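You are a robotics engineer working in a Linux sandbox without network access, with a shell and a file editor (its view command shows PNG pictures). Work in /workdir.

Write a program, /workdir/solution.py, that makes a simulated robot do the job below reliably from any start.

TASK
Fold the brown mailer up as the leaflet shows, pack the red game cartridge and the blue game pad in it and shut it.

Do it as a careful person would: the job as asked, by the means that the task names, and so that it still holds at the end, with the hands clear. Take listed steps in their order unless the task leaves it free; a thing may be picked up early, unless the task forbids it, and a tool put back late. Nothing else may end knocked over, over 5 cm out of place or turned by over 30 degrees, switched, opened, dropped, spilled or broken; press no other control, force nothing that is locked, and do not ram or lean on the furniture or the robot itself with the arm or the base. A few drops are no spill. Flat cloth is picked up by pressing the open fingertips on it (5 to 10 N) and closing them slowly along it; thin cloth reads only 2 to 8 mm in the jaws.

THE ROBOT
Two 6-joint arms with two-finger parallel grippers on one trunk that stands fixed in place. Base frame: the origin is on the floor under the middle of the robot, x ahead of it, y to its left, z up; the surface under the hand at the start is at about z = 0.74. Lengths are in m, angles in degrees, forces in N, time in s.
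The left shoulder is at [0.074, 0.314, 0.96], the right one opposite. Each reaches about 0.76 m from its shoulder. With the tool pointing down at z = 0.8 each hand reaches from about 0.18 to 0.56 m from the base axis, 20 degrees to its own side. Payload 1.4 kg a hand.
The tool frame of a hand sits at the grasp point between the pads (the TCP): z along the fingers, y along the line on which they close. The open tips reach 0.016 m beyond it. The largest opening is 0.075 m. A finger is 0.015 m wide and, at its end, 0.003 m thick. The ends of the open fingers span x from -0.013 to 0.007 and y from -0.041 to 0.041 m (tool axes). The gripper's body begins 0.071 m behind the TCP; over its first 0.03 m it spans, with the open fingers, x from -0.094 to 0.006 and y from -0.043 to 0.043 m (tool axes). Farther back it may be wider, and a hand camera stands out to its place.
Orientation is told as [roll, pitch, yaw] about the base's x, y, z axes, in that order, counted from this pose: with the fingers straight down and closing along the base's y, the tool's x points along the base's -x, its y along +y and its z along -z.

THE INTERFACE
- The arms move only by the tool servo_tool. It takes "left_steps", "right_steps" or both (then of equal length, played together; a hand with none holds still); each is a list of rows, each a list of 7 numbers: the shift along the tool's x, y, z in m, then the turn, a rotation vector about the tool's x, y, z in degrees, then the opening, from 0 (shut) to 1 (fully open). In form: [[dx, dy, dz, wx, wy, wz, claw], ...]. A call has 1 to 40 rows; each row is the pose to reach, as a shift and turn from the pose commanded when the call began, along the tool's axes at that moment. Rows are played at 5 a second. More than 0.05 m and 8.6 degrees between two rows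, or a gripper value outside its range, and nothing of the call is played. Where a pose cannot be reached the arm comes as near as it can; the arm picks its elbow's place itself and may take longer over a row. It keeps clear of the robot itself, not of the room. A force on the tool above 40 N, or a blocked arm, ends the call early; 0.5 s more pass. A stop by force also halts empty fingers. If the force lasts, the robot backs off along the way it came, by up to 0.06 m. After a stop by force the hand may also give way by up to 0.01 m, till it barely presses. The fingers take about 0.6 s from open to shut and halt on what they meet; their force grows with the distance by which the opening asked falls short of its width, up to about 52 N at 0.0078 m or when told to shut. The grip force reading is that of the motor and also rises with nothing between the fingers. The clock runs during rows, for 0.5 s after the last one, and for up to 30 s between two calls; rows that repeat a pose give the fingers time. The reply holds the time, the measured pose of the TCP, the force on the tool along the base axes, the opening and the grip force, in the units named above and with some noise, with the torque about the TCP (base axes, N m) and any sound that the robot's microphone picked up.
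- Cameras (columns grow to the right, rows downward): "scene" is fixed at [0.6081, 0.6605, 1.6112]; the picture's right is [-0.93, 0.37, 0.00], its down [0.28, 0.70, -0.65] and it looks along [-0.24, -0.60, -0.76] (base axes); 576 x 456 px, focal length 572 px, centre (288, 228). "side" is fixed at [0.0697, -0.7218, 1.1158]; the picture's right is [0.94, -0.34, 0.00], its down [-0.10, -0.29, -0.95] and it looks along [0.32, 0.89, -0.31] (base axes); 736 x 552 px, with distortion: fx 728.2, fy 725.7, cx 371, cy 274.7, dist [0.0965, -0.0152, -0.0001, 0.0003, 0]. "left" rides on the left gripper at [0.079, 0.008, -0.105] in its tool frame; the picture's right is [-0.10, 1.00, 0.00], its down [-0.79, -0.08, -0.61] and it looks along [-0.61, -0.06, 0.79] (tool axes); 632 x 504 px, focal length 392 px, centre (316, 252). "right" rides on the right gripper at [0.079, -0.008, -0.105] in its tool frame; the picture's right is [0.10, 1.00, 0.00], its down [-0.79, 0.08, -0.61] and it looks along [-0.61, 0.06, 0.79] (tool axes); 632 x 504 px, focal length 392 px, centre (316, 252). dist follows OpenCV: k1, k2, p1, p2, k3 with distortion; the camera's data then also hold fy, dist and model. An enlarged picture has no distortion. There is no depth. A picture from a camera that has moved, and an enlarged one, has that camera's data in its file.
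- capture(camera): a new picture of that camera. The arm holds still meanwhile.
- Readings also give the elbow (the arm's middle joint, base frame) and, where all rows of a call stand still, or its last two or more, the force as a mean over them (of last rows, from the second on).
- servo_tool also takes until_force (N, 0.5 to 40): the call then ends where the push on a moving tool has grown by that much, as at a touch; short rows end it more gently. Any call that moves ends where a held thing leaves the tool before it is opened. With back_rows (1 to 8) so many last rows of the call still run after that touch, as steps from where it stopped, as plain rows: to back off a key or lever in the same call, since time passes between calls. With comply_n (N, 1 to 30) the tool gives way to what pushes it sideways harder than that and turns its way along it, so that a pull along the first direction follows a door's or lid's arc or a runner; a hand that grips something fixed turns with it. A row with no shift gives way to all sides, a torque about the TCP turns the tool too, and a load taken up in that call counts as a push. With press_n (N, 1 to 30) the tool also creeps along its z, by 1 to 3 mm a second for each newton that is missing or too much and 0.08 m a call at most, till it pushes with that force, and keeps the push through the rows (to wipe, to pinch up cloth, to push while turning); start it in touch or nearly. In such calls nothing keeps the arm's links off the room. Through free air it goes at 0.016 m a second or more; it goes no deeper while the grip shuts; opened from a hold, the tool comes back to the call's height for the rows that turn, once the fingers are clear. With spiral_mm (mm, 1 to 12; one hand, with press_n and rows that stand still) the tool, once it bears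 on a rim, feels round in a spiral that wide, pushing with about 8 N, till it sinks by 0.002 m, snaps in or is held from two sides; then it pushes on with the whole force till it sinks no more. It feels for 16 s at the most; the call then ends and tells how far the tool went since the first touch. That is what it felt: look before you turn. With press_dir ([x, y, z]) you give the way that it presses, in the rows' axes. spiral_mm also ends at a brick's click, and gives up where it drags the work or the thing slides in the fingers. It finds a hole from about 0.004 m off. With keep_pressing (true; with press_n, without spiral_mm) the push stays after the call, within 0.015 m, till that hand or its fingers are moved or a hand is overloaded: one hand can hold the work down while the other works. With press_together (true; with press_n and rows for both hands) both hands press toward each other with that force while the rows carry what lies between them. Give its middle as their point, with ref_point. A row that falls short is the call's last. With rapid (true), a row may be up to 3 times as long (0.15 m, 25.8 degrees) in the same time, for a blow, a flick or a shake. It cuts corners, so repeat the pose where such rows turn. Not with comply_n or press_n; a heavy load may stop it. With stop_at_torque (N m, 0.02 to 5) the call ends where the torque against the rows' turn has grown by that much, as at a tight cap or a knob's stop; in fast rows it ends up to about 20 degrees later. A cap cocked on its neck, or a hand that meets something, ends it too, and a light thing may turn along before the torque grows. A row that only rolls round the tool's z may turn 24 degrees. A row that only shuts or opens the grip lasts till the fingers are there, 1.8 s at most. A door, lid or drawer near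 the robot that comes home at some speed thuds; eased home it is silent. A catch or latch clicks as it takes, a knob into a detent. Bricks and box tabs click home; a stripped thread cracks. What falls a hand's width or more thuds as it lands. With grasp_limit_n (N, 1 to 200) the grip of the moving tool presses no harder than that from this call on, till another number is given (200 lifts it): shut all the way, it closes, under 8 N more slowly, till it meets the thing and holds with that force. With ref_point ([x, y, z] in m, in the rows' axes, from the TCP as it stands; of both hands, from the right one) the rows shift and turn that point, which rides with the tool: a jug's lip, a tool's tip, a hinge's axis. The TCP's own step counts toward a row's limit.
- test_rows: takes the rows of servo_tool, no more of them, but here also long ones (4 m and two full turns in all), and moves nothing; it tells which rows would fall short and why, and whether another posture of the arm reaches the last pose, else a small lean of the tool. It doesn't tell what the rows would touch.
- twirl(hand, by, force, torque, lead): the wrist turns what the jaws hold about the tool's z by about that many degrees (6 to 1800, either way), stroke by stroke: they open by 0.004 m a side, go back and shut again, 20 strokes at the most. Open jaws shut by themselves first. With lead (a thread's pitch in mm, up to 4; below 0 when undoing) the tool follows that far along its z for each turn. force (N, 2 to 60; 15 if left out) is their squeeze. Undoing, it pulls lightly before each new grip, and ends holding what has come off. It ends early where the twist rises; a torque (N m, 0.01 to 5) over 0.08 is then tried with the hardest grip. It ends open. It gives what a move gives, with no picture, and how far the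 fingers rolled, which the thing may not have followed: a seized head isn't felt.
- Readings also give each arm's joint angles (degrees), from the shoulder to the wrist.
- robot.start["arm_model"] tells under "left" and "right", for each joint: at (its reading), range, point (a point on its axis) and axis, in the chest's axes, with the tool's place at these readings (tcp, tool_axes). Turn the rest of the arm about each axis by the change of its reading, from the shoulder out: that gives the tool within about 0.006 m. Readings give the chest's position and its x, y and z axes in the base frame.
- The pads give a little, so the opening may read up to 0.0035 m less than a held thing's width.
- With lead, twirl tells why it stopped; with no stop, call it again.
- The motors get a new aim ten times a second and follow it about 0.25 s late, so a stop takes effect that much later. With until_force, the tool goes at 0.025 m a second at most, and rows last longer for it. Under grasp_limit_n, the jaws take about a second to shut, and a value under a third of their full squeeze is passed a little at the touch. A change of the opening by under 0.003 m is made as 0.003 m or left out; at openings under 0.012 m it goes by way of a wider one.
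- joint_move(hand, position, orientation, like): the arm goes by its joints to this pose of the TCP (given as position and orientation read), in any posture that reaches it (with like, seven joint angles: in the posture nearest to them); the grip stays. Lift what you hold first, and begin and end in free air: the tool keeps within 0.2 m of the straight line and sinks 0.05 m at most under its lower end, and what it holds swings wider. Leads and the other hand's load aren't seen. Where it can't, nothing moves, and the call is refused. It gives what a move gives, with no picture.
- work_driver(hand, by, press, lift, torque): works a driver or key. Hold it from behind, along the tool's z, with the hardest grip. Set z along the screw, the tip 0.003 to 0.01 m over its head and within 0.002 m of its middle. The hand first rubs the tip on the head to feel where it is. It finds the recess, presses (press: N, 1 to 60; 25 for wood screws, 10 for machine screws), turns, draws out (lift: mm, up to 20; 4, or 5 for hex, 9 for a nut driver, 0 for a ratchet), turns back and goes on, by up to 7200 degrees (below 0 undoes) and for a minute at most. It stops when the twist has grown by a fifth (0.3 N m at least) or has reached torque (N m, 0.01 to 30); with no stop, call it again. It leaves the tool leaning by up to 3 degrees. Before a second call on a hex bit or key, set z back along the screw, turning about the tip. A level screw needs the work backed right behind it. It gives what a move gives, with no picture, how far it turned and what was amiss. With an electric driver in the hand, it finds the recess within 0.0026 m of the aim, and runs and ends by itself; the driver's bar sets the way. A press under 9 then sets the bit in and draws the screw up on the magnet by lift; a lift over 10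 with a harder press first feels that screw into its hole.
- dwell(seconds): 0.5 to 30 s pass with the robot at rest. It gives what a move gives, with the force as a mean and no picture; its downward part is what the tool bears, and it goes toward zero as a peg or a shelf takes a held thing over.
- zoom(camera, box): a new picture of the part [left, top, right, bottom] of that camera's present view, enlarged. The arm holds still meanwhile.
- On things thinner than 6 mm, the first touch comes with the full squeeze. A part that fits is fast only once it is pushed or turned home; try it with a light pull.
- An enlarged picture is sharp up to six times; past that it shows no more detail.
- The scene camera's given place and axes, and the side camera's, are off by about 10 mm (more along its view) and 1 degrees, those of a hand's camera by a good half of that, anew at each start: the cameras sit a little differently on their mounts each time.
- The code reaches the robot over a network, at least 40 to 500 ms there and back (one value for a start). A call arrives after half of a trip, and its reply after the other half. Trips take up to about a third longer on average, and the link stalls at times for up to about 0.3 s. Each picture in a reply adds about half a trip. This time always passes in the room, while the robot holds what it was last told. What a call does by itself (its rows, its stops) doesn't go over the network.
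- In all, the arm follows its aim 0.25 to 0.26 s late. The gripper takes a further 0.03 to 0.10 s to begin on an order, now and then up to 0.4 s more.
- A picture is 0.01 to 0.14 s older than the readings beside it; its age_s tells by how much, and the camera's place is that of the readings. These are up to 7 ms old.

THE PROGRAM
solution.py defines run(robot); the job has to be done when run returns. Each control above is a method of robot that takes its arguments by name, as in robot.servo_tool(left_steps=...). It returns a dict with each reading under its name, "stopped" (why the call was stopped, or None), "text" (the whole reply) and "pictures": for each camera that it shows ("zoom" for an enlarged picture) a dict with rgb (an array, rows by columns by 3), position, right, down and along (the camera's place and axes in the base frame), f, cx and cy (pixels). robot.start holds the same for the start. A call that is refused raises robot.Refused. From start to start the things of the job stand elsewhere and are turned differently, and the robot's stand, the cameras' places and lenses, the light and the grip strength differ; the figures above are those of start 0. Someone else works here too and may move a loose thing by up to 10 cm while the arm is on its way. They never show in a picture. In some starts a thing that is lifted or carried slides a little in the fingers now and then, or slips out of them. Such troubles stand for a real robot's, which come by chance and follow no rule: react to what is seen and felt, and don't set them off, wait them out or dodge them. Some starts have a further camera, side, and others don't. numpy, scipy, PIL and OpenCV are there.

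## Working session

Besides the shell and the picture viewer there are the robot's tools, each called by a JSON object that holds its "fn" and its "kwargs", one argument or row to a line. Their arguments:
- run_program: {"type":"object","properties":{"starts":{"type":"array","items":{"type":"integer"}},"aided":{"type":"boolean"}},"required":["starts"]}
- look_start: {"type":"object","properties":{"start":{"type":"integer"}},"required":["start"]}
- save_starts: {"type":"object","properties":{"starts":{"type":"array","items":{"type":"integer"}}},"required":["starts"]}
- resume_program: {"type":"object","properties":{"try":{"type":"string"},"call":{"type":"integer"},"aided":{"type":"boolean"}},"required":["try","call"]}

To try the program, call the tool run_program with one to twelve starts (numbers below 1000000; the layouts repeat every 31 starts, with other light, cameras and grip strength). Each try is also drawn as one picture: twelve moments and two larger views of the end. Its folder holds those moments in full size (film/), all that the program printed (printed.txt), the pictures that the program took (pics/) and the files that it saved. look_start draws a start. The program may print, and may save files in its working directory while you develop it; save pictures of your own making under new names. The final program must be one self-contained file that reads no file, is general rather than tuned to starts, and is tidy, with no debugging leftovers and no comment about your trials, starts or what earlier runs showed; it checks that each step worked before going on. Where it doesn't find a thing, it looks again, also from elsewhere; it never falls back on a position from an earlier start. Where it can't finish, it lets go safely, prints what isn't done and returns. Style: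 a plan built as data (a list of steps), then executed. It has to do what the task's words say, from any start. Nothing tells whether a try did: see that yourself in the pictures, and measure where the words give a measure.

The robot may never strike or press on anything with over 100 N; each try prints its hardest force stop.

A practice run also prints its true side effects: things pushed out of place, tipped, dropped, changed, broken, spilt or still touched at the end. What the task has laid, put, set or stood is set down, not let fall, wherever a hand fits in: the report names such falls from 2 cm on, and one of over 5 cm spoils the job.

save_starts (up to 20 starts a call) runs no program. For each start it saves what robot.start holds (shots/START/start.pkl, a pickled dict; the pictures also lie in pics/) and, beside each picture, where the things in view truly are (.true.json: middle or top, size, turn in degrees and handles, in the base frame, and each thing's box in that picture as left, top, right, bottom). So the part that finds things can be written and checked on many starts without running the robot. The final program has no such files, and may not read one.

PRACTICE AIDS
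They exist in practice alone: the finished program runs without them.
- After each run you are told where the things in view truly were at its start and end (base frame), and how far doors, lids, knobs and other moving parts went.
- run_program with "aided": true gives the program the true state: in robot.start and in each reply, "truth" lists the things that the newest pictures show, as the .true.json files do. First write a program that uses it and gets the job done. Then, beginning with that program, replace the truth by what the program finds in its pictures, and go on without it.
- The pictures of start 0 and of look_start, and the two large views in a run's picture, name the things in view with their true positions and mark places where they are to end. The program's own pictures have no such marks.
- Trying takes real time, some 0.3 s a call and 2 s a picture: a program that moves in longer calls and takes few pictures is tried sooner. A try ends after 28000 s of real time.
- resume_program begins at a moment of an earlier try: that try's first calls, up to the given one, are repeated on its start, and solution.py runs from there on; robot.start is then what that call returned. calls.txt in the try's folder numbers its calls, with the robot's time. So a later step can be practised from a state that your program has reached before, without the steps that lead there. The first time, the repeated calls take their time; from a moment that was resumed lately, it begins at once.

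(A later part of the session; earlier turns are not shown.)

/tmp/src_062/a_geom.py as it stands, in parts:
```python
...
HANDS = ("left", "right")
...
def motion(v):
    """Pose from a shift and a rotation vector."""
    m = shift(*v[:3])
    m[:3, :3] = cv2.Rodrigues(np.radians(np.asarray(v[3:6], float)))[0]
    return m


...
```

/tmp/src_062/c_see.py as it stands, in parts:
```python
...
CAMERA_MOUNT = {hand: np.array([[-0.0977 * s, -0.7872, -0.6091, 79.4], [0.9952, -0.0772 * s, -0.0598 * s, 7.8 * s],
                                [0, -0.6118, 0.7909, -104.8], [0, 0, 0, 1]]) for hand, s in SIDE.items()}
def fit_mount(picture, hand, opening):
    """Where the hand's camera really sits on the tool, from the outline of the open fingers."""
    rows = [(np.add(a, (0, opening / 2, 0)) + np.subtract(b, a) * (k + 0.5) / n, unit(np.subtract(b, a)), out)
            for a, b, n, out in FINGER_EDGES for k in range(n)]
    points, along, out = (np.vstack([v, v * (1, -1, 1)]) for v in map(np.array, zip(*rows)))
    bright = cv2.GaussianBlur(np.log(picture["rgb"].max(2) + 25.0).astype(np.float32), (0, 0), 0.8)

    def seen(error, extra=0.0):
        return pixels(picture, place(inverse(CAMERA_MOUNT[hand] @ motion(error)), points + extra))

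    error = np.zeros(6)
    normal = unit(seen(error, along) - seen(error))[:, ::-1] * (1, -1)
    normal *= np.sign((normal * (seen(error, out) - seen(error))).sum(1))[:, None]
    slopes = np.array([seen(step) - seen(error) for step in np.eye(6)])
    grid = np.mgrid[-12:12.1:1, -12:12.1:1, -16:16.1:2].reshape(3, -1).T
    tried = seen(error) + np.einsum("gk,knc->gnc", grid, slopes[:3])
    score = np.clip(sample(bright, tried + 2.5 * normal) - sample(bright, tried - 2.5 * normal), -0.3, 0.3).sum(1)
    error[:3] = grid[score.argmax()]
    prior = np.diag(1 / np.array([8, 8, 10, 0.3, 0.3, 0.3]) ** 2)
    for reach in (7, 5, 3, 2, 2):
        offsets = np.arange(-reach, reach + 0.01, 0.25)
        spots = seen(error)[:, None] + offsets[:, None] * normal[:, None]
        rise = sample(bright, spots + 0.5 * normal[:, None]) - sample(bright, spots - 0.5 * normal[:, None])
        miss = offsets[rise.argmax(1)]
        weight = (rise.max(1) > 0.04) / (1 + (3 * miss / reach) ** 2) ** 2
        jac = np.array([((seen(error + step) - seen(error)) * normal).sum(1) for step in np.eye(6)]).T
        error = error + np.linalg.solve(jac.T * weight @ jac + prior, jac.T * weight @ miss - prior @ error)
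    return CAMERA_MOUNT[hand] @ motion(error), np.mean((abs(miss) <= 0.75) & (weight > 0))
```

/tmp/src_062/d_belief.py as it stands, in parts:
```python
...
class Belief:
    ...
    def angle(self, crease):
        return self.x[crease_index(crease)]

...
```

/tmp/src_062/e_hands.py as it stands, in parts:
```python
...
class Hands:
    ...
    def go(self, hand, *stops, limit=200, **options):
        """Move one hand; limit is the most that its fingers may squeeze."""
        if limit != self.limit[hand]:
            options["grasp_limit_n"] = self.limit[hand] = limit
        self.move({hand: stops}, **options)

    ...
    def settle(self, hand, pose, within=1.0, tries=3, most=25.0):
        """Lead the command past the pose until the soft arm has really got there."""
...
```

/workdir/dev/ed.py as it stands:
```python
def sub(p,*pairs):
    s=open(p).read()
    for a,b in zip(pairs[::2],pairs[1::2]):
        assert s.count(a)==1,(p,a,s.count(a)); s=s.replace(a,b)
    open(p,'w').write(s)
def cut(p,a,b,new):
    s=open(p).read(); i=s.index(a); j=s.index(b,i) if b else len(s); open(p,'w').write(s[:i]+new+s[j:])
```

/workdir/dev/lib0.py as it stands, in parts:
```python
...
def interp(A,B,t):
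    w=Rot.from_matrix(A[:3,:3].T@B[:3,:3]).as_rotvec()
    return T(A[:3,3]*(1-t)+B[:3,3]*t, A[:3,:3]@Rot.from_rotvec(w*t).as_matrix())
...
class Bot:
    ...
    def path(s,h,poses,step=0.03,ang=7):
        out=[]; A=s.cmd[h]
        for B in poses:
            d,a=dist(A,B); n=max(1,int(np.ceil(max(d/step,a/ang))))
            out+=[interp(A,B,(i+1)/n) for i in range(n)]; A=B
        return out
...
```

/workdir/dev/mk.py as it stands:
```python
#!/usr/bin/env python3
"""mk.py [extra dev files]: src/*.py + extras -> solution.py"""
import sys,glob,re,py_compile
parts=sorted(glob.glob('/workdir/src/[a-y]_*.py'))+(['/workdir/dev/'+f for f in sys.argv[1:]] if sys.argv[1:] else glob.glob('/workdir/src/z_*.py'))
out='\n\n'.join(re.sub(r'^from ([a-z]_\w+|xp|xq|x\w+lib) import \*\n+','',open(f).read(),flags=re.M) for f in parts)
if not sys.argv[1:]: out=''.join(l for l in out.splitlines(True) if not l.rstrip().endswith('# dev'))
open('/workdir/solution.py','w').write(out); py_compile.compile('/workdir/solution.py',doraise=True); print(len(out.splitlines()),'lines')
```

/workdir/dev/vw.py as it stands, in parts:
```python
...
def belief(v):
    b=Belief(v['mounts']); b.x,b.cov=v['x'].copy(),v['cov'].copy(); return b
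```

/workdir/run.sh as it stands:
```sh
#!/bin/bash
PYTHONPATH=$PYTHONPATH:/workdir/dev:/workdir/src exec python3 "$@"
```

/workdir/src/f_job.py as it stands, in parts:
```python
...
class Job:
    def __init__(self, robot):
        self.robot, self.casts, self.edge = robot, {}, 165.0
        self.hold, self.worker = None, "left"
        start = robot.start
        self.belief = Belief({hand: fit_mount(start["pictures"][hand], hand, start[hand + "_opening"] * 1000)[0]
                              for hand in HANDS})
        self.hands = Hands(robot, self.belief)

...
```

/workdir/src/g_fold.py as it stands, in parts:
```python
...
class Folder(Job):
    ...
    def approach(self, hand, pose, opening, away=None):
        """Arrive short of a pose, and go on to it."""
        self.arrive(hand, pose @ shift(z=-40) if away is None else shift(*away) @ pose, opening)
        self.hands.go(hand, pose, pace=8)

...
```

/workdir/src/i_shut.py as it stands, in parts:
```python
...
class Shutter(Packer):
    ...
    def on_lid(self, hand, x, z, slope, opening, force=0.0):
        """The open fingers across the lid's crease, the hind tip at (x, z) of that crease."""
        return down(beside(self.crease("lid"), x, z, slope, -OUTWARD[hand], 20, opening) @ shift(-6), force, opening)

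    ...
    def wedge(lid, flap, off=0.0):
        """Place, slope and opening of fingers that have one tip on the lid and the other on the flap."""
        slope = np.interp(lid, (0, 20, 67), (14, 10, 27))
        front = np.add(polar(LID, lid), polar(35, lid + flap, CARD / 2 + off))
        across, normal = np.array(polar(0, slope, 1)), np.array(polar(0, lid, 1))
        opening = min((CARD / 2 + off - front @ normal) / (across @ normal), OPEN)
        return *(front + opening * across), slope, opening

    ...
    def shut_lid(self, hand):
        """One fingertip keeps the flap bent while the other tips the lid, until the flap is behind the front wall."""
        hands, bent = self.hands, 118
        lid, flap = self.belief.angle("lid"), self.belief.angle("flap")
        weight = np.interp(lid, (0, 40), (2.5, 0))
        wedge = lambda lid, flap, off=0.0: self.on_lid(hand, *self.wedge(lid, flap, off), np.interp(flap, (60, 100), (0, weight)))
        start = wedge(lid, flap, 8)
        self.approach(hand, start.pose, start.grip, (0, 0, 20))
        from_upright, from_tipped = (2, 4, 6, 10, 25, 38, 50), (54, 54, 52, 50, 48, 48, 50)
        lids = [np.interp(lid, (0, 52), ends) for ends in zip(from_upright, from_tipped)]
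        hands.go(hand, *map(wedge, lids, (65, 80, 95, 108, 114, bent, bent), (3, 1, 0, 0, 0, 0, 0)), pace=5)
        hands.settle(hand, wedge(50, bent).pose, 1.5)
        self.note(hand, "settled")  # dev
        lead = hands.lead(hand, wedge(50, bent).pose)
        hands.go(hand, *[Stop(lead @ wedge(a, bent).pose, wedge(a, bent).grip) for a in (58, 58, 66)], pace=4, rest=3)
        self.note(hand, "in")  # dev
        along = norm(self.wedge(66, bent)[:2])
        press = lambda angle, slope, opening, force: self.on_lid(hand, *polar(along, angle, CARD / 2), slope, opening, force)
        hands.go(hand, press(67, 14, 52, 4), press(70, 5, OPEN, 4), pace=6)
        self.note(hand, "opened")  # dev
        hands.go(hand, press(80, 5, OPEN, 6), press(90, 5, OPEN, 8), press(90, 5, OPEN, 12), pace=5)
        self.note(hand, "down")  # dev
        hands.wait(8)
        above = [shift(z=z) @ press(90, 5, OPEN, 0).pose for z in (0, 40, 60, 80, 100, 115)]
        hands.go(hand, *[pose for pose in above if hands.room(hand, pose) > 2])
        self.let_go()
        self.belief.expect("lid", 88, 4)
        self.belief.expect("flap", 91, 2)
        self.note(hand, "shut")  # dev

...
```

```bash
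cd /workdir && python3 - <<'E'
import sys; sys.path.insert(0,'dev')
from ed import *
cut('src/i_shut.py','        lid, flap = self.belief.angle("lid"), self.belief.angle("flap")\n        weight','        hands.settle(hand, wedge(50, bent).pose',
'''        wedge = lambda lid, flap, off=0.0: self.on_lid(hand, *self.wedge(lid, flap, off), np.interp(flap, (60, 100), (0, 2.5)))
        lid, flap = self.belief.angle("lid"), self.belief.angle("flap")
        start = wedge(lid, flap, 8)
        self.approach(hand, start.pose, start.grip, (0, 0, 20))
        way = ((lid + 2, 65, 3), (lid + 4, 80, 1), (lid + 6, 95), (lid + 10, 108), (max(25, lid + 11), 114), (max(38, lid + 12), bent), (50, bent))
        hands.go(hand, *[wedge(*stop) for stop in way], pace=5)
''')
sub('src/c_see.py','return CAMERA_MOUNT[hand] @ motion(error), np.mean((abs(miss) <= 0.75) & (weight > 0))','return CAMERA_MOUNT[hand] @ motion(error)')
sub('src/f_job.py','start[hand + "_opening"] * 1000)[0]\n                              for hand in HANDS})','start[hand + "_opening"] * 1000) for hand in HANDS})')
E
diff /tmp/src_062/i_shut.py src/i_shut.py; grep -n "fit_mount" -r src dev/dry2.py dev/xq.py; cat src/g_fold.py
```

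```text
86c86,87
<         hands.go(hand, press(90, 5, OPEN, 0), shift(z=40) @ press(90, 5, OPEN, 0).pose)
---
>         above = [shift(z=z) @ press(90, 5, OPEN, 0).pose for z in (0, 40, 60, 80, 100, 115)]
>         hands.go(hand, *[pose for pose in above if hands.room(hand, pose) > 2])
90a92,100
> 
>     def check_shut(self):
>         """Make sure that the lid stays down. If it does not, the flap has sprung back as well."""
>         try:
>             self.check({"lid": (82, 100)})
>         except Trouble:
>             if self.belief.angle("lid") < 70:
>                 self.belief.expect("flap", 63, 5)
>             raise
src/c_see.py:220:def fit_mount(picture, hand, opening):
src/f_job.py:48:        self.belief = Belief({hand: fit_mount(start["pictures"][hand], hand, start[hand + "_opening"] * 1000) for hand in HANDS})
from f_job import *

# ---------------------------------------------------------------- folding

Hold = namedtuple("Hold", "hand pose force pinch")
OUTWARD = {"left": -1, "right": 1}
SIDE_CREASES = ("outer wall", "wall top", "inner wall")
# The middles of small panels far out on the blank, by which it is dragged.
TABS = [(side * x, y, CARD) for side in (1, -1) for x, y in ((102, -78), (112, 0), (102, 78), (94, 155))]


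def rest_angle(peak):
    """Where a crease comes back to after it was held at a peak angle for some seconds."""
    return 0.63 * (peak - 11.5)


def down(pose, force, grip=None):
    return Stop(pose, grip, (0, 0, -force))


class Folder(Job):
    def __init__(self, robot):
        super().__init__(robot)
        self.home, self.leeway, self.failures, self.clicks_before = None, 2.0, 0, {}

    # ------------------------------------------------------------ holding the mailer

    def arrive(self, hand, pose, opening):
        """Travel exactly to a pose near the mailer, and see from there that it has not moved."""
        self.worker, was, hold = hand, self.belief.mailer(), self.hold
        if not self.hold:
            self.stand_by(OTHER[hand])
        self.travel(hand, pose, opening)
        self.hands.settle(hand, pose, 1.5)
        self.belief.jostle(1.5, 0.5, 0.5)
        quality = self.glance(hand)
        if quality is not None and quality <= FITS:
            self.look(hand)
        if self.hold is not hold or norm((self.belief.mailer() @ inverse(was) @ pose - pose)[:3, 3]) > self.leeway:
            raise Shifted
        if quality is not None and quality <= FITS:
            self.travel(hand, pose, opening)
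            self.hands.settle(hand, pose, 1.5)

    def approach(self, hand, pose, opening, away=None):
        """Arrive short of a pose, and go on to it."""
        self.arrive(hand, pose @ shift(z=-40) if away is None else shift(*away) @ pose, opening)
        self.hands.go(hand, pose, pace=8)

    def roomiest(self, hand, choices, poses):
        """The choice whose poses keep the arm farthest from its limits."""
        return max(choices, key=lambda choice: min(self.hands.room(hand, pose) for pose in poses(choice)))

    def press(self, hand, spot, yaw, lean, toward, opening, force):
        """Hold the mailer down with the fingertips at a spot of its own frame."""
        pose = upright(spot, yaw, lean, toward)
        lowest = place(pose, [(x, y * (opening / 2 + 3), TIP) for x in (-6, 6) for y in (-1, 1)])[:, 2].min()
        pose = self.belief.mailer() @ shift(z=spot[2] - lowest) @ pose
        self.approach(hand, shift(z=4) @ pose, opening, (0, 0, 16))
        self.hands.go(hand, down(pose, force), pace=20, rest=0)
        self.hold = Hold(hand, pose, force, False)

    def press_flat(self, panel, x, y, yaw, lean, toward, opening, force):
        """The same on the blank as it lies across, by the hand that is far from a panel; x counts away from the robot."""
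        hand = OTHER[self.hand_at(panel)]
        if cos(self.heading()) < 0:
            x, yaw, toward = -x, 180 - yaw, 180 - toward
        askew = wrap(2 * self.heading()) / 2
        self.press(hand, (x, y, CARD), yaw - askew, lean, toward - askew, opening, force)

    def pinch(self, hand, pose, thickness=CARD):
        """Shut the fingers on card."""
        self.hands.go(hand, Stop(pose, 0), pace=5, rest=3)
        self.hold = Hold(hand, pose, 0, True)
        if not thickness / 2.5 < self.hands.opening(hand) < thickness + 4:
            raise Trouble(f"the {hand} hand missed the card")

    def wall_grip(self, wall, along, radius, angle, camera, pitch, slope=66):
        return beside(self.crease(wall, along), *polar(radius, angle), max(angle, slope), camera, pitch)

    def hold_wall(self, hand, wall, along, radius, pitch, upright_at=89):
        """Hold the front or the back wall upright by its end, and the mailer down with it if the table is under it."""
        side, weight = OUTWARD[hand], 8 if self.crease(wall)[0, 3] > self.edge else 1
        grip = lambda angle: self.wall_grip(wall, along * side, radius, angle, side, pitch)
        angle = self.belief.angle(wall)
        self.approach(hand, grip(angle), 24)
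        self.hands.settle(hand, grip(angle), 1.5)
        self.pinch(hand, grip(angle))
        self.hands.go(hand, down(grip(upright_at), weight), pace=8)
        self.hold = Hold(hand, grip(upright_at), weight, True)
        self.belief.expect(wall, upright_at, 1)
        for ear in (f"{side} {wall} ear" for side in HANDS):
            if self.belief.angle(ear) < -10:
                self.belief.expect(ear, -14, 6)
        self.note(hand, "holds")  # dev

    def hold_side(self, side):
        """Hold the mailer by a side wall that is finished."""
        crease = self.crease(side + " outer wall", -4)
        grip = beside(crease, -3.4, 36, 90, self.near_side(crease), 46)
        self.approach(side, grip, 30)
        self.hands.settle(side, grip, 1.5)
        self.pinch(side, grip, 9.5)
        self.hands.go(side, down(grip, 8), pace=8)
        self.hold = Hold(side, grip, 8, True)
        self.note(side, "holds")  # dev

    def sweep(self, hand, crease, path, start, end, push, most, step, tip=(0, 0, TIP), inward=0.0):
        """Lead a fingertip round a crease, pushing as hard as the panel has resisted so far."""
        angle = start
        for _ in range(int((end - start) / step) + 5):
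            goal = min(angle + step, end)
            self.hands.go(hand, *[Stop(path(a), None, crease[:3, :3] @ np.insert(polar(-inward * (a < 65), a, -push), 1, 0))
                                  for a in np.linspace(angle, goal, 4)[1:]], pace=9, rest=0)
            pose, force = self.hands.bearing(hand)
            x, _, z = place(inverse(crease) @ pose, tip)
            angle = goal + wrap(atan2(z, x) - goal)
            force = force @ crease[:3, :3]
            push = np.clip(force[2] * cos(angle) - force[0] * sin(angle) + 0.3 * (goal - angle > 3), 0, most)
            self.note(hand, f"sweep {goal:.0f}", crease, tip)  # dev
            if angle > end - 2.5:
                break
        return angle

    # ------------------------------------------------------------ the blank lies across

    def hand_at(self, panel):
        """The hand on whose side a panel lies."""
        return "left" if PANELS[panel][1][1] * cos(self.heading()) > 0 else "right"

    def fold_flat(self, name, along, reach, peak, seconds):
        """Pry a panel off the table by its edge with the pad of one finger, then push it over from below."""
        hand, hands, (holder, held, weight, _) = OTHER[self.hold.hand], self.hands, self.hold
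        crease, opening, edge = self.crease(name, along * np.sign(cos(self.heading()))), 30, reach - 1
        camera = self.near_side(crease)
        tip = (0, camera * opening / 2, TIP)
        at = lambda x, z, slope=80: beside(crease, x, z, slope, camera, 0, opening)
        force = lambda x, z: crease[:3, :3] @ (x, 0, z)
        over = lambda a: at(*polar(reach - np.interp(a, (0, 30, 60), (2, 8, 13)), a), np.interp(a, (65, 125), (72, 50)))
        seat = lambda slope: [at(edge + 13, 10, slope), at(edge + 11, 3, slope), Stop(at(edge + 5, -1, slope), None, force(0, -2))]
        lift = lambda a, push: Stop(at(*polar(edge, a, 1), 80 + a / 4), None, force(*polar(-push, a, -min(0.45 * a, 5.4))))
        brace = lambda against: [Stop(held, None, force(against, -weight))]
        self.approach(hand, at(edge + 13, 10), opening, (0, 0, 6))
        for push in (8.5, 10.5, 7, 9.5) if self.belief.angle(name) < 5 else ():
            hands.move({hand: seat(80) + [Stop(at(edge, -1), None, force(-part, -5)) for part in (2, push)], holder: brace(0.6 * push)},
                       pace=7, rest=0)
            self.note(hand, "seat", crease, tip)  # dev
            hands.go(hand, *[lift(a, push) for a in (1, 8, 12)], pace=8, rest=0)
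            self.note(hand, "lift", crease, tip)  # dev
            on_edge = place(inverse(crease) @ hands.bearing(hand)[0], tip)[0] > edge - 8
            if on_edge:
                hands.go(hand, lift(21, push), lift(31, push), pace=8, rest=0)
                self.note(hand, "lift", crease, tip)  # dev
            hands.go(hand, at(*polar(edge + 2, 31)), at(edge + 18, 28), rest=0)
            if on_edge:
                break
        hands.move({hand: [*seat(72), Stop(over(0), None, force(-4, -2))], holder: brace(3)}, pace=10, rest=0)
        self.note(hand, "again", crease, tip)  # dev
        reached = self.sweep(hand, crease, over, 1, peak, 4, 20, 22, tip, 3)
        self.hands.wait(seconds)
        clear = rest_angle(reached) - 15
        hands.move({hand: [*map(over, np.linspace(reached, clear, 6)), shift(z=35) @ over(clear)], holder: brace(0)}, pace=14, rest=0)
        self.let_go()
        self.belief.expect(name, rest_angle(reached), 8)
        self.belief.jostle(2, 1)

    def bend_front(self):
        """Bend the front wall so far over that it stays upright."""
        hand, peak, camera = self.hand_at("back"), 154, self.near_side(self.crease("front"))
        along = -22 * np.sign(cos(self.heading()))
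        pitch = self.roomiest(hand, range(10, 41, 5), lambda p: [self.wall_grip("front", along, 36, a, camera, p) for a in (75, peak)])
        grip = lambda angle: self.wall_grip("front", along, 36, angle, camera, pitch, 75)
        angle = self.belief.angle("front")
        self.approach(hand, grip(angle), 32)
        self.hands.settle(hand, grip(angle), 1.5)
        self.pinch(hand, grip(max(angle, 75)))
        self.hands.go(hand, *[down(grip(a), np.interp(a, (90, 132, 154), (3, 5, 12))) for a in np.linspace(85, peak, 11)], pace=6)
        self.hands.wait(7)
        self.note(hand, "held", self.crease("front", along))  # dev
        self.hands.go(hand, *map(grip, np.linspace(peak, 92, 6)))
        self.hold = self.hold._replace(pose=grip(92))
        self.let_go()
        self.belief.expect("front", rest_angle(peak), 4)
        for side in HANDS:
            self.belief.expect(side + " front ear", -15, 10)
        self.belief.jostle(5, 3)

    def raise_back(self):
        """Lift the lid by its flap, and the back wall with it."""
        hand, crease = self.hand_at("back"), self.crease("back")
        at = lambda x, z, slope=34: beside(crease, x, z, slope, self.near_side(crease))
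        over = lambda a: at(*polar(np.interp(a, (2, 14), (182, 179)), a), np.interp(a, (5, 90), (34, 50)))
        self.approach(hand, at(198, 11), 0, crease[:3, :3] @ (17, 0, 13))
        self.hands.go(hand, at(182, 6), *[Stop(over(a), None, (0, 0, 1.2)) for a in (4, 7, 11, 16, 22)], pace=8, rest=0)
        self.sweep(hand, crease, over, 22, 101, 1.2, 3, 28)
        self.hands.wait(6)
        self.hands.go(hand, *map(over, np.linspace(101, 45, 6)), over(45) @ shift(z=-50), pace=20, rest=0)
        self.let_go()
        self.belief.expect("back", 46, 6)
        self.belief.expect("lid", 1, 2)
        self.belief.jostle(2, 1)

    # ------------------------------------------------------------ moving the mailer

    def across(self):
        """Where the flat blank is worked on: its length across the robot, turned the nearer way."""
        return np.array([np.clip(self.edge + 70, 360, 445), 0, 180 * round(self.heading() / 180)])

    def lay_across(self):
        self.home = self.across()
        self.bring_home(exactly=True)

    def turn_to_robot(self):
        self.home = np.array([np.clip(self.edge + 65, 390, 422), 8, -90])
        self.bring_home(exactly=True)

    def bring_home(self, exactly):
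        """Move the mailer to where it is worked on, unless it lies about there or its lid hangs over the front wall."""
        if self.home is None or self.belief.angle("lid") > 20:
            return
        distance, angle = (12, 4) if exactly else (30, 10)
        for slack in (1, 1, 1, 1.3, 1.6, 2, 2):
            start = self.belief.x[:3].copy()
            goal = np.r_[self.home[:2], start[2] + wrap(self.home[2] - start[2])]
            if norm(goal[:2] - start[:2]) < slack * distance and abs(goal[2] - start[2]) < slack * angle:
                return
            self.let_go()
            (self.drag if self.belief.angle("front") < 45 else self.lead_by_front)(start, goal)
            self.look(self.worker)
        raise Trouble("the mailer cannot be brought into place")

    def ride_on(self, hand, tab, way):
        """Poses of the fingers on a tab of the flat blank as it goes its way, or None if they cannot reach."""
        if min(place(lying(*pose), tab)[0] for pose in way) < self.edge + 5:
            return None
        for yaw, lean, toward in ((0, 28, 110), (0, 28, 135), (-60, 25, 90), (0, 40, 135), (0, 40, 160), (0, 52, 150), (0, 60, 165)):
            path = [upright(place(lying(*pose), tab), yaw * SIDE[hand], lean, toward * SIDE[hand]) for pose in way]
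            if all(self.hands.room(hand, off @ pose) > 4 for pose in path[::3] for off in (shift(-20, 0, -12), shift(z=25))):
                return path
        return None

    def drag_paths(self, start, goal):
        """For both hands, poses that slide the flat blank toward a goal; it turns as far as the arms reach."""
        for turn in (1, 0.6, 0.3, 0):
            way = np.linspace(start, start + (goal - start) * (1, 1, turn), 10)
            apart = lambda tabs: min(place(spin(2, yaw), np.subtract(*tabs))[1] for yaw in way[:, 2])
            rides = {(hand, tab): self.ride_on(hand, tab, way) for hand in HANDS for tab in TABS}
            pairs = [tabs for tabs in permutations(TABS, 2) if apart(tabs) > 130 and all(map(rides.get, zip(HANDS, tabs)))]
            if pairs:
                return {hand: rides[hand, tab] for hand, tab in zip(HANDS, max(pairs, key=apart))}, way[-1]
        raise Trouble("the mailer is out of reach")

    def drag(self, start, goal):
        """Slide the flat blank with the shut fingertips of both hands."""
        hands, (paths, goal) = self.hands, self.drag_paths(start, goal)
        tip = lambda pose: place(pose, (0, 0, TIP)) * (1, 1, 0)
        pull = {hand: 1.5 * unit(tip(path[-1]) - tip(path[0])) - (0, 0, 5) for hand, path in paths.items()}
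        self.travel("right", shift(z=25) @ paths["right"][0], 0)
        self.hold = Hold("right", shift(z=25) @ paths["right"][0], 0, False)
        self.arrive("left", shift(z=25) @ paths["left"][0], 0)
        self.hold = None
        hands.move({hand: [shift(z=4) @ path[0], down(path[0], 5)] for hand, path in paths.items()}, pace=7)
        touch = {hand: tip(hands.bearing(hand)[0]) - tip(path[0]) for hand, path in paths.items()}
        lag = lambda hand: tip(paths[hand][-1]) + touch[hand] - tip(hands.bearing(hand)[0])
        hands.move({hand: [Stop(pose, None, pull[hand]) for pose in path[1:]] for hand, path in paths.items()}, pace=10)
        lead = dict.fromkeys(HANDS, 0)
        for _ in range(3):
            self.note("left", f"drag {[lag(h)[:2] for h in HANDS]} {[hands.bearing(h)[1] for h in HANDS]} goal {goal}")  # dev
            if max(norm(lag(hand)) for hand in HANDS) > 5:
                lead = {hand: np.clip(lead[hand] + lag(hand), -25, 25) for hand in HANDS}
                hands.move({hand: [Stop(shift(*lead[hand]) @ paths[hand][-1], None, pull[hand])] for hand in HANDS}, pace=8)
        self.belief.put(goal - (lag("left") + lag("right")) / 2, 14, 6)
        hands.move({hand: [hands.pose(hand), shift(z=40) @ hands.pose(hand)] for hand in HANDS})
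        self.stand_by("right")

    def lead_by_front(self, start, goal):
        """Take the mailer by its front wall and slide it toward a goal, as far as an arm reaches."""
        way, best = np.linspace(start, goal, 10), []
        for hand, camera, pitch in product(HANDS, (1, -1), (20, 35, 5)):
            grip = self.wall_grip("front", 0, 36, self.belief.angle("front"), camera, pitch)
            poses = [grip @ shift(z=-40)] + [lying(*pose) @ inverse(lying(*start)) @ grip for pose in way]
            rooms = np.minimum.accumulate([self.hands.room(hand, pose) for pose in poses])[1:]
            best.append(((rooms > 4).sum(), min(rooms[rooms > 4].min(initial=25), 25) - abs(pitch - 20), hand, grip))
        count, _, hand, grip = max(best, key=lambda choice: choice[:2])
        if count < 2:
            raise Trouble("the mailer is out of reach")
        way = way[:count]
        self.approach(hand, grip, 24)
        self.pinch(hand, grip)
        held = inverse(self.belief.mailer()) @ self.hands.pose(hand)
        self.hands.go(hand, *[lying(*pose) @ held for pose in way])
        self.hands.settle(hand, lying(*way[-1]) @ held, 2)
        mailer = self.hands.pose(hand) @ inverse(held)
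        self.belief.put((*mailer[:2, 3], atan2(mailer[1, 0], mailer[0, 0])), 4, 2)
        self.hold = self.hold._replace(pose=self.hands.aim(hand))
        self.let_go()

    # ------------------------------------------------------------ the front faces the robot

    def bend_back(self, hand):
        """Take the back wall by its ear and bend it far over."""
        side, peak = OUTWARD[hand], 130
        grip = lambda angle, along=104: self.wall_grip("back", along * side, 35, angle, side, -32)
        angle = self.belief.angle("back")
        angle = max(angle, (angle + 66) / 2 - 2)
        self.approach(hand, grip(angle), 32, (grip(angle, 146) - grip(angle))[:3, 3])
        self.hands.settle(hand, grip(angle), 1.5)
        self.pinch(hand, grip(max(angle, 66)))
        self.hands.go(hand, *[down(grip(a), 2) for a in np.linspace(max(angle, 66), peak, 9)], pace=10)
        self.note(hand, "bent")  # dev
        self.hands.wait(6)
        self.hands.go(hand, *map(grip, np.linspace(peak, 76, 6)))
        self.hold = self.hold._replace(pose=grip(76))
        self.let_go()
        self.belief.expect("back", rest_angle(peak), 4)
        self.belief.jostle(5, 3)

    def tab_pose(self, name, angle, radius, height, stance, **changed):
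        """Shut fingers behind a tab on the side of an upright panel. Their stance is the bearing and the size
        of their lean and the bearing of the camera, all counted like the tab's angle."""
        parent, (x, _), _, _ = PANELS[name]
        panel, hinge = self.panels(**changed)[PANEL[parent]], PANELS[parent][1][1]
        out, up, inward = panel[:3, 0] * np.sign(x), panel[:3, 1] * np.sign(hinge), panel[:3, 2]
        toward = lambda a: cos(a) * out + sin(a) * inward
        bearing, lean, camera = (np.interp(angle, (0, 140), ends) for ends in zip(*stance))
        return pointing(place(panel, (x, hinge + np.sign(hinge) * height, 0)) + radius * toward(angle),
                        cos(lean) * up + sin(lean) * toward(bearing), toward(camera))

    def fold_ear(self, side, wall):
        name, peak = f"{side} {wall} ear", 131
        stance = {"back": ((28, 54, 92), (72, 50, 140)), "front": ((5, 32, -10), (15, 36, 15))}[wall]
        over = lambda a, radius=31, height=36: self.tab_pose(name, a, radius, height, stance)
        behind = min(self.belief.angle(name), 40) - 19
        self.approach(side, over(behind, 40), 0, (over(behind + 5, 62, 50) - over(behind, 40))[:3, 3])
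        crease = self.crease(name, np.sign(PANELS[wall][1][1]) * 85)
        self.note(side, "behind", crease)  # dev
        self.sweep(side, crease, over, behind, peak, 1.8, 3, 40)
        self.hands.wait(4)
        self.hands.go(side, *map(over, np.linspace(peak, 55, 5)), over(55, 40, 80), pace=16, rest=0)
        self.belief.expect(name, rest_angle(peak + 14), 8)
        self.note(side, "ear")  # dev

    def astride(self, side, z, opening, x=CARD / 2, slope=90, force=(0, 0), lean=0):
        """The open fingers over a side wall that leans out so far, with the outer tip at (x, z) of its crease."""
        crease = self.crease(side + " outer wall", -14) @ spin(1, lean)
        pose = beside(crease, x, z, slope, self.near_side(crease), np.interp(z, (25, 60), (26, 38)), opening)
        return Stop(pose, opening, crease[:3, :3] @ (force[0], 0, force[1]))

    def raise_side(self, side):
        """Tip the mailer, slip a finger under one side and lift that side upright."""
        hands, (holder, held, weight, _) = self.hands, self.hold
        crease = self.crease(side + " outer wall", -14)
        far_edge = crease @ shift(-166.6, 0, -CARD / 2)
        tipped = lambda angle, force: down(far_edge @ spin(1, -angle) @ inverse(far_edge) @ held, force)
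        at = lambda x, z, slope=35, pitch=0: beside(crease, x, z, slope, self.near_side(crease), pitch)
        over = lambda a: at(*polar(98, a, 3), np.interp(a, (20, 92), (35, 70)), np.interp(a, (20, 80), (0, 38)))
        self.arrive(side, at(150, 30), 0)
        hands.go(holder, *[tipped(a, 2) for a in (0, 5, 10)], pace=6)
        self.note(side, "tipped", crease)  # dev
        hands.go(side, at(130, 11), over(6), pace=8)
        hands.move({holder: [tipped(10, 2), tipped(5, 2), tipped(0, 3), tipped(0, weight)],
                    side: [down(over(a), -1) for a in (12, 18, 24, 30)]}, pace=6, rest=0)
        self.note(side, "lifted", crease)  # dev
        self.belief.expect(side + " outer wall", 45, 20)
        self.sweep(side, crease, over, 30, 92, 1.1, 2, 32)

    def curl(self, side, start, lean):
        """The path on which one finger leads the inner wall over and down, while the other comes to the outer wall."""
        for angle, out in np.linspace((start, lean), (150, 0), 15):
            x, z = np.array((0, 58)) + polar(6.7, 90 + angle / 2) + polar(34, 90 + angle, 3)
            opening = max(np.interp(angle, (10, 60), (0, 1)) * (np.interp(angle, (110, 150), (12, CARD / 2)) - x), 0)
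            force = np.array(polar(0, 90 + angle, -2.6)) * (np.interp(angle, (110, 150), (1, 0)), 1)
            yield self.astride(side, z, opening, x + opening, np.interp(angle, (0, 50), (70, 90)), force, out)

    def roll_side(self, side):
        """Roll a side over its ears, from wherever it stands, and end with the fingers astride it."""
        outer, top, inner = (self.belief.angle(f"{side} {name}") for name in SIDE_CREASES)
        if top + inner < 30:
            self.raise_side(side)
            path = list(self.curl(side, 10, 0))
        else:
            path = [self.astride(side, 40, 27, 8)] if top + inner > 160 else list(self.curl(side, min(top + inner - 15, 85), 90 - outer))
            self.approach(side, path[0].pose, path[0].grip)
        self.hands.go(side, *path, pace=5, rest=0)
        self.note(side, "curled", self.crease(side + " outer wall", -14))  # dev
        for crease, angle in zip((*SIDE_CREASES, "front ear", "back ear"), (90, 75, 105, 90, 90)):
            self.belief.expect(f"{side} {crease}", angle, 3 if angle == 90 else 10)

    def locked(self, side):
        """Whether the tab of a side has been heard to click."""
        return self.hands.clicks > self.clicks_before.setdefault(side, self.hands.clicks)

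    def squeeze_side(self, side):
        """Squeeze the double wall lightly near its foot and slide the fingers down it, which draws the tab into its slot."""
        hands = self.hands
        hands.go(side, self.astride(side, 20, 27))
        hands.settle(side, self.astride(side, 20, 27).pose, 1.5)
        for opening, limit in ((0, 7), (8.5, 200)) * 3:
            shut = lambda z, force: self.astride(side, z, 9.5, force=(0, -force))._replace(grip=opening)
            hands.go(side, self.astride(side, 20, 14), pace=3)
            for z, force in ((20, 0), (16, 11), (16, 18)):
                if not self.locked(side):
                    hands.go(side, shut(z, force), pace=5, rest=4, limit=limit)
                    self.note(side, f"slide {limit} {force} z{hands.bearing(side)[0][2, 3] - TABLE - TIP:.0f} g{hands.reply[side + '_gripper_force']}")  # dev
            hands.go(side, shut(14, 0), limit=limit)
            if self.locked(side):
                break
        hands.go(side, self.astride(side, 14, 16, 3.5), self.astride(side, 14, 22, 6), pace=2, rest=0)
        hands.go(side, self.astride(side, 80, 22, 6), rest=0)
        self.note(side, "up")  # dev

    def press_top(self, side):
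        """Push the top of a double wall down till its tab is home."""
        top = lambda z, force=0: self.astride(side, z, 0, -4.5, force=(0, -force))
        self.hands.go(side, top(80), top(66))
        self.hands.settle(side, top(66).pose, 1.5)
        self.hands.go(side, top(61, 4), top(61, 13), rest=4)
        self.note(side, "pressed")  # dev
        self.hands.go(side, top(61), top(90), pace=20)

    def fold_side(self, side):
        """Raise a side, roll it over the ears and lock its tab."""
        if not self.locked(side):
            self.roll_side(side)
            self.squeeze_side(side)
        self.press_top(side)
        if self.locked(side):
            for crease in SIDE_CREASES:
                self.belief.expect(f"{side} {crease}", 90, 3)

    def check_side(self, side):
        """Make sure that a side stands and that its tab was heard to click."""
        self.check({side + " outer wall": (78, 102)})
        if not self.locked(side):
            raise Trouble(f"the {side} tab did not click")
```

```bash
cd /workdir && (./run.sh dev/dry2.py 22 3 2>&1 | tail -3; ./run.sh dev/dry2.py 22 11 2>&1 | tail -3); python3 dev/mk.py && grep -n "dev\|note(" solution.py | head; python3 -m pyflakes solution.py 2>&1 | head; awk '{ if (length($0)>140) c++ } END {print c, "long lines"}' solution.py
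```

```text
3 [354. 161.  25.] t=889 pics=65 cpu=38 ['blu(10, -5, 0)', 'red(10, -5, 0)', 'blu(10, -5, 0)'] 
11 [517. -23. 129.] t=945 pics=68 cpu=43 ['red(30, -8, 90)', 'blu(51, -18, 0)', 'red(10, -5, 0)', 'blu(10, -5, 0)'] 
2015 lines
python3.13: No module named pyflakes
4 long lines
```

{"fn": "run_program", "kwargs": {
  "starts": [160,161,162,163,164,165,166,167,168,169,170,171]
}}

```text
start 160: the program ran to its end; ended at 1136 s after 516 calls; force stops 1, the hardest at 40 N; side effects: none; picture: runs/070_start160/film.png
truly, at the start (base frame, m): brown mailer middle [0.294, -0.028, 0.741], turned -103.0 degrees; red game cartridge middle [0.41, 0.248, 0.748], turned -61.0 degrees; brown mailer inside top [0.298, -0.029, 0.743], turned -103.0 degrees; blue game pad middle [0.48, -0.279, 0.748], turned -91.0 degrees; brown mailer right inner wall middle [0.255, -0.2, 0.741], turned to -0.0 degrees (shut 90.0, open 0.0); brown mailer left inner wall middle [0.334, 0.144, 0.741], turned to -0.0 degrees (shut 90.0, open 0.0); folded yellow t-shirt middle [0.486, 0.725, 0.771], turned -89.0 degrees; folded yellow t-shirt middle [0.478, 0.717, 0.75], turned -91.0 degrees; brown mailer right wall top middle [0.262, -0.169, 0.741], turned to -0.0 degrees (shut 90.0, open 0.0); brown mailer left wall top middle [0.327, 0.113, 0.741], turned to -0.0 degrees (shut 90.0, open 0.0); brown mailer right outer wall middle [0.269, -0.138, 0.741], turned to -0.0 degrees (shut 90.0, open 0.0); brown mailer right back ear middle [0.346, -0.144, 0.741], turned to 0.0 degrees (shut 90.0, open 0.0); brown mailer left front ear middle [0.242, 0.088, 0.741], turned to -0.0 degrees (shut 90.0, open 0.0); brown mailer left outer wall middle [0.319, 0.082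, 0.741], turned to -0.0 degrees (shut 90.0, open 0.0); brown mailer right lid wing middle [0.424, -0.153, 0.741], turned to 0.0 degrees (shut 90.0, open 0.0); brown mailer right front ear middle [0.197, -0.11, 0.741], turned to -0.0 degrees (shut 90.0, open 0.0)
truly, at the end (base frame, m): brown mailer middle [0.397, 0.023, 0.741], turned -86.0 degrees; red game cartridge middle [0.405, 0.019, 0.751], turned -177.0 degrees; brown mailer inside top [0.401, 0.023, 0.743], turned -86.0 degrees; blue game pad middle [0.394, 0.024, 0.767], turned 4.0 degrees; brown mailer left wall top middle [0.392, 0.103, 0.799], turned to 90.9 degrees (shut 90.0, open 0.0); brown mailer right wall top middle [0.402, -0.058, 0.8], turned to 89.1 degrees (shut 90.0, open 0.0); brown mailer left lid wing middle [0.422, 0.094, 0.847], turned to 97.3 degrees (shut 90.0, open 0.0); brown mailer right lid wing middle [0.43, -0.044, 0.847], turned to 100.6 degrees (shut 90.0, open 0.0); brown mailer left front ear middle [0.364, 0.101, 0.769], turned to 89.4 degrees (shut 90.0, open 0.0); brown mailer right front ear middle [0.374, -0.059, 0.769], turned to 89.4 degrees (shut 90.0, open 0.0); brown mailer left outer wall middle [0.392, 0.106, 0.771], turned to 89.5 degrees (shut 90.0, open 0.0); brown mailer right outer wall middle [0.402, -0.061, 0.771], turned to 89.5 degrees (shut 90.0, open 0.0); brown mailer left inner wall middle [0.392, 0.099, 0.771], turned to 88.4 degrees (shut 90.0, open 0.0); brown mailer right inner wall middle [0.402, -0.054, 0.771], turned to 90.2 degrees (shut 90.0, open 0.0); brown mailer left back ear middle [0.42, 0.104, 0.769], turned to 89.4 degrees (shut 90.0, open 0.0); brown mailer right back ear middle [0.43, -0.056, 0.769], turned to 89.4 degrees (shut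 90.0, open 0.0)
truly, parts that move: brown mailer right inner wall turns from 90 (shut) to 0 (open) degrees: -0 at the start, -0 to 101.3 on the way, 90.2 at the end; brown mailer left inner wall turns from 90 (shut) to 0 (open) degrees: -0 at the start, -0 to 105.7 on the way, 88.4 at the end; brown mailer right wall top turns from 90 (shut) to 0 (open) degrees: -0 at the start, -0 to 98.7 on the way, 89.1 at the end; brown mailer left wall top turns from 90 (shut) to 0 (open) degrees: -0 at the start, -0 to 98.8 on the way, 90.9 at the end; brown mailer right outer wall turns from 90 (shut) to 0 (open) degrees: -0 at the start, -0 to 90.3 on the way, 89.5 at the end; brown mailer right back ear turns from 90 (shut) to 0 (open) degrees: 0 at the start, 0 to 148.4 on the way, 89.4 at the end; brown mailer left front ear turns from 90 (shut) to 0 (open) degrees: -0 at the start, -48 to 147.3 on the way, 89.4 at the end; brown mailer left outer wall turns from 90 (shut) to 0 (open) degrees: -0 at the start, -0 to 90.4 on the way, 89.5 at the end
lay the blank across: stopped in row 4 (right hand): the force on the tool passed its limit at 40 N (the readings are from after the stop)
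shut the lid: no free way for the right hand
shut the lid: no free way for the right hand
shut the lid: no free way for the right hand
shut the lid: no free way for the right hand
Not done: shut the lid

start 161: the program ran to its end; ended at 1112 s after 517 calls; force stops 1, the hardest at 40 N; side effects: none; picture: runs/070_start161/film.png
truly, at the start (base frame, m): brown mailer middle [0.382, -0.158, 0.741], turned -97.0 degrees; red game cartridge middle [0.489, 0.054, 0.748], turned 25.0 degrees; brown mailer inside top [0.386, -0.158, 0.743], turned -97.0 degrees; blue game pad middle [0.473, -0.368, 0.748], turned -60.0 degrees; brown mailer right inner wall middle [0.36, -0.333, 0.741], turned to -0.0 degrees (shut 90.0, open 0.0); folded yellow t-shirt middle [0.536, 0.625, 0.771], turned -89.0 degrees; folded yellow t-shirt middle [0.528, 0.617, 0.75], turned -91.0 degrees; brown mailer right wall top middle [0.364, -0.301, 0.741], turned to -0.0 degrees (shut 90.0, open 0.0); brown mailer right front ear middle [0.293, -0.249, 0.741], turned to -0.0 degrees (shut 90.0, open 0.0); brown mailer right outer wall middle [0.368, -0.269, 0.741], turned to -0.0 degrees (shut 90.0, open 0.0); brown mailer left inner wall middle [0.403, 0.017, 0.741], turned to -0.0 degrees (shut 90.0, open 0.0)
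truly, at the end (base frame, m): brown mailer middle [0.384, 0.001, 0.741], turned -88.0 degrees; red game cartridge middle [0.393, -0.004, 0.751], turned 2.0 degrees; brown mailer inside top [0.388, 0.001, 0.743], turned -88.0 degrees; blue game pad middle [0.385, 0.003, 0.767], turned 3.0 degrees; brown mailer left wall top middle [0.381, 0.081, 0.8], turned to 87.4 degrees (shut 90.0, open 0.0); brown mailer right wall top middle [0.386, -0.079, 0.799], turned to 90.5 degrees (shut 90.0, open 0.0); brown mailer left front ear middle [0.353, 0.08, 0.769], turned to 89.4 degrees (shut 90.0, open 0.0); brown mailer left outer wall middle [0.381, 0.084, 0.771], turned to 89.5 degrees (shut 90.0, open 0.0); brown mailer right front ear middle [0.358, -0.08, 0.769], turned to 89.4 degrees (shut 90.0, open 0.0); brown mailer left inner wall middle [0.381, 0.077, 0.772], turned to 91.9 degrees (shut 90.0, open 0.0); brown mailer right outer wall middle [0.386, -0.083, 0.771], turned to 89.5 degrees (shut 90.0, open 0.0); brown mailer left lid wing middle [0.383, 0.07, 0.776], turned to 99.0 degrees (shut 90.0, open 0.0); brown mailer right inner wall middle [0.386, -0.076, 0.771], turned to 88.8 degrees (shut 90.0, open 0.0); brown mailer left back ear middle [0.408, 0.082, 0.769], turned to 89.4 degrees (shut 90.0, open 0.0); brown mailer right lid wing middle [0.387, -0.068, 0.776], turned to 98.5 degrees (shut 90.0, open 0.0); brown mailer right back ear middle [0.413, -0.078, 0.769], turned to 89.4 degrees (shut 90.0, open 0.0)
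truly, parts that move: brown mailer right inner wall turns from 90 (shut) to 0 (open) degrees: -0 at the start, -0 to 103.2 on the way, 88.8 at the end; brown mailer right wall top turns from 90 (shut) to 0 (open) degrees: -0 at the start, -0 to 99.4 on the way, 90.5 at the end; brown mailer right front ear turns from 90 (shut) to 0 (open) degrees: -0 at the start, -46.8 to 154 on the way, 89.4 at the end; brown mailer right outer wall turns from 90 (shut) to 0 (open) degrees: -0 at the start, -0 to 90.4 on the way, 89.5 at the end; brown mailer left inner wall turns from 90 (shut) to 0 (open) degrees: -0 at the start, -0 to 110.1 on the way, 91.9 at the end; brown mailer left wall top turns from 90 (shut) to 0 (open) degrees: -0 at the start, -0 to 99.4 on the way, 87.4 at the end; brown mailer left front ear turns from 90 (shut) to 0 (open) degrees: -0 at the start, -46.8 to 145.1 on the way, 89.4 at the end; brown mailer left outer wall turns from 90 (shut) to 0 (open) degrees: -0 at the start, -0 to 90.4 on the way, 89.5 at the end
lay the blank across: stopped in row 32 (right hand): the force on the tool passed its limit at 40 N (the readings are from after the stop)
The mailer is folded, packed and shut.

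start 162: the program ran to its end; ended at 1014 s after 473 calls; force stops 0; side effects: none; picture: runs/070_start162/film.png
truly, at the start (base frame, m): brown mailer middle [0.48, -0.096, 0.741], turned 96.0 degrees; red game cartridge middle [0.491, 0.301, 0.748], turned -23.0 degrees; brown mailer inside top [0.476, -0.097, 0.743], turned 96.0 degrees; blue game pad middle [0.412, -0.279, 0.748], turned -128.0 degrees; brown mailer left lid wing middle [0.337, -0.206, 0.741], turned to 0.0 degrees (shut 90.0, open 0.0); brown mailer left back ear middle [0.415, -0.205, 0.741], turned to 0.0 degrees (shut 90.0, open 0.0); brown mailer lid middle [0.327, -0.113, 0.741], turned to -0.0 degrees (shut 90.0, open 0.0); brown mailer right lid wing middle [0.316, -0.021, 0.741], turned to 0.0 degrees (shut 90.0, open 0.0); brown mailer right back ear middle [0.393, -0.004, 0.741], turned to 0.0 degrees (shut 90.0, open 0.0); brown mailer tuck flap middle [0.255, -0.121, 0.741], turned to -0.0 degrees (shut 90.0, open 0.0); brown mailer back wall middle [0.403, -0.105, 0.741], turned to -0.0 degrees (shut 90.0, open 0.0); brown mailer right inner wall middle [0.461, 0.079, 0.741], turned to -0.0 degrees (shut 90.0, open 0.0); brown mailer right wall top middle [0.464, 0.048, 0.741], turned to -0.0 degrees (shut 90.0, open 0.0); brown mailer left outer wall middle [0.493, -0.208, 0.741], turned to -0.0 degrees (shut 90.0, open 0.0); brown mailer right outer wall middle [0.468, 0.016, 0.741], turned to -0.0 degrees (shut 90.0, open 0.0); brown mailer left wall top middle [0.496, -0.24, 0.741], turned to -0.0 degrees (shut 90.0, open 0.0)
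truly, at the end (base frame, m): brown mailer middle [0.393, 0.007, 0.741], turned -86.0 degrees; red game cartridge middle [0.402, 0.001, 0.751], turned -178.0 degrees; brown mailer inside top [0.397, 0.007, 0.743], turned -86.0 degrees; blue game pad middle [0.392, 0.008, 0.767], turned 3.0 degrees; brown mailer left wall top middle [0.387, 0.087, 0.8], turned to 84.6 degrees (shut 90.0, open 0.0); brown mailer right wall top middle [0.398, -0.073, 0.799], turned to 90.6 degrees (shut 90.0, open 0.0); brown mailer left front ear middle [0.359, 0.085, 0.769], turned to 89.4 degrees (shut 90.0, open 0.0); brown mailer right front ear middle [0.37, -0.075, 0.769], turned to 89.4 degrees (shut 90.0, open 0.0); brown mailer left outer wall middle [0.387, 0.091, 0.771], turned to 89.5 degrees (shut 90.0, open 0.0); brown mailer right outer wall middle [0.398, -0.076, 0.771], turned to 89.5 degrees (shut 90.0, open 0.0); brown mailer left inner wall middle [0.388, 0.083, 0.772], turned to 94.6 degrees (shut 90.0, open 0.0); brown mailer left lid wing middle [0.389, 0.078, 0.776], turned to 93.3 degrees (shut 90.0, open 0.0); brown mailer right inner wall middle [0.397, -0.069, 0.771], turned to 88.7 degrees (shut 90.0, open 0.0); brown mailer right lid wing middle [0.398, -0.063, 0.776], turned to 95.1 degrees (shut 90.0, open 0.0); brown mailer left back ear middle [0.414, 0.089, 0.769], turned to 89.4 degrees (shut 90.0, open 0.0); brown mailer right back ear middle [0.425, -0.071, 0.769], turned to 89.4 degrees (shut 90.0, open 0.0)
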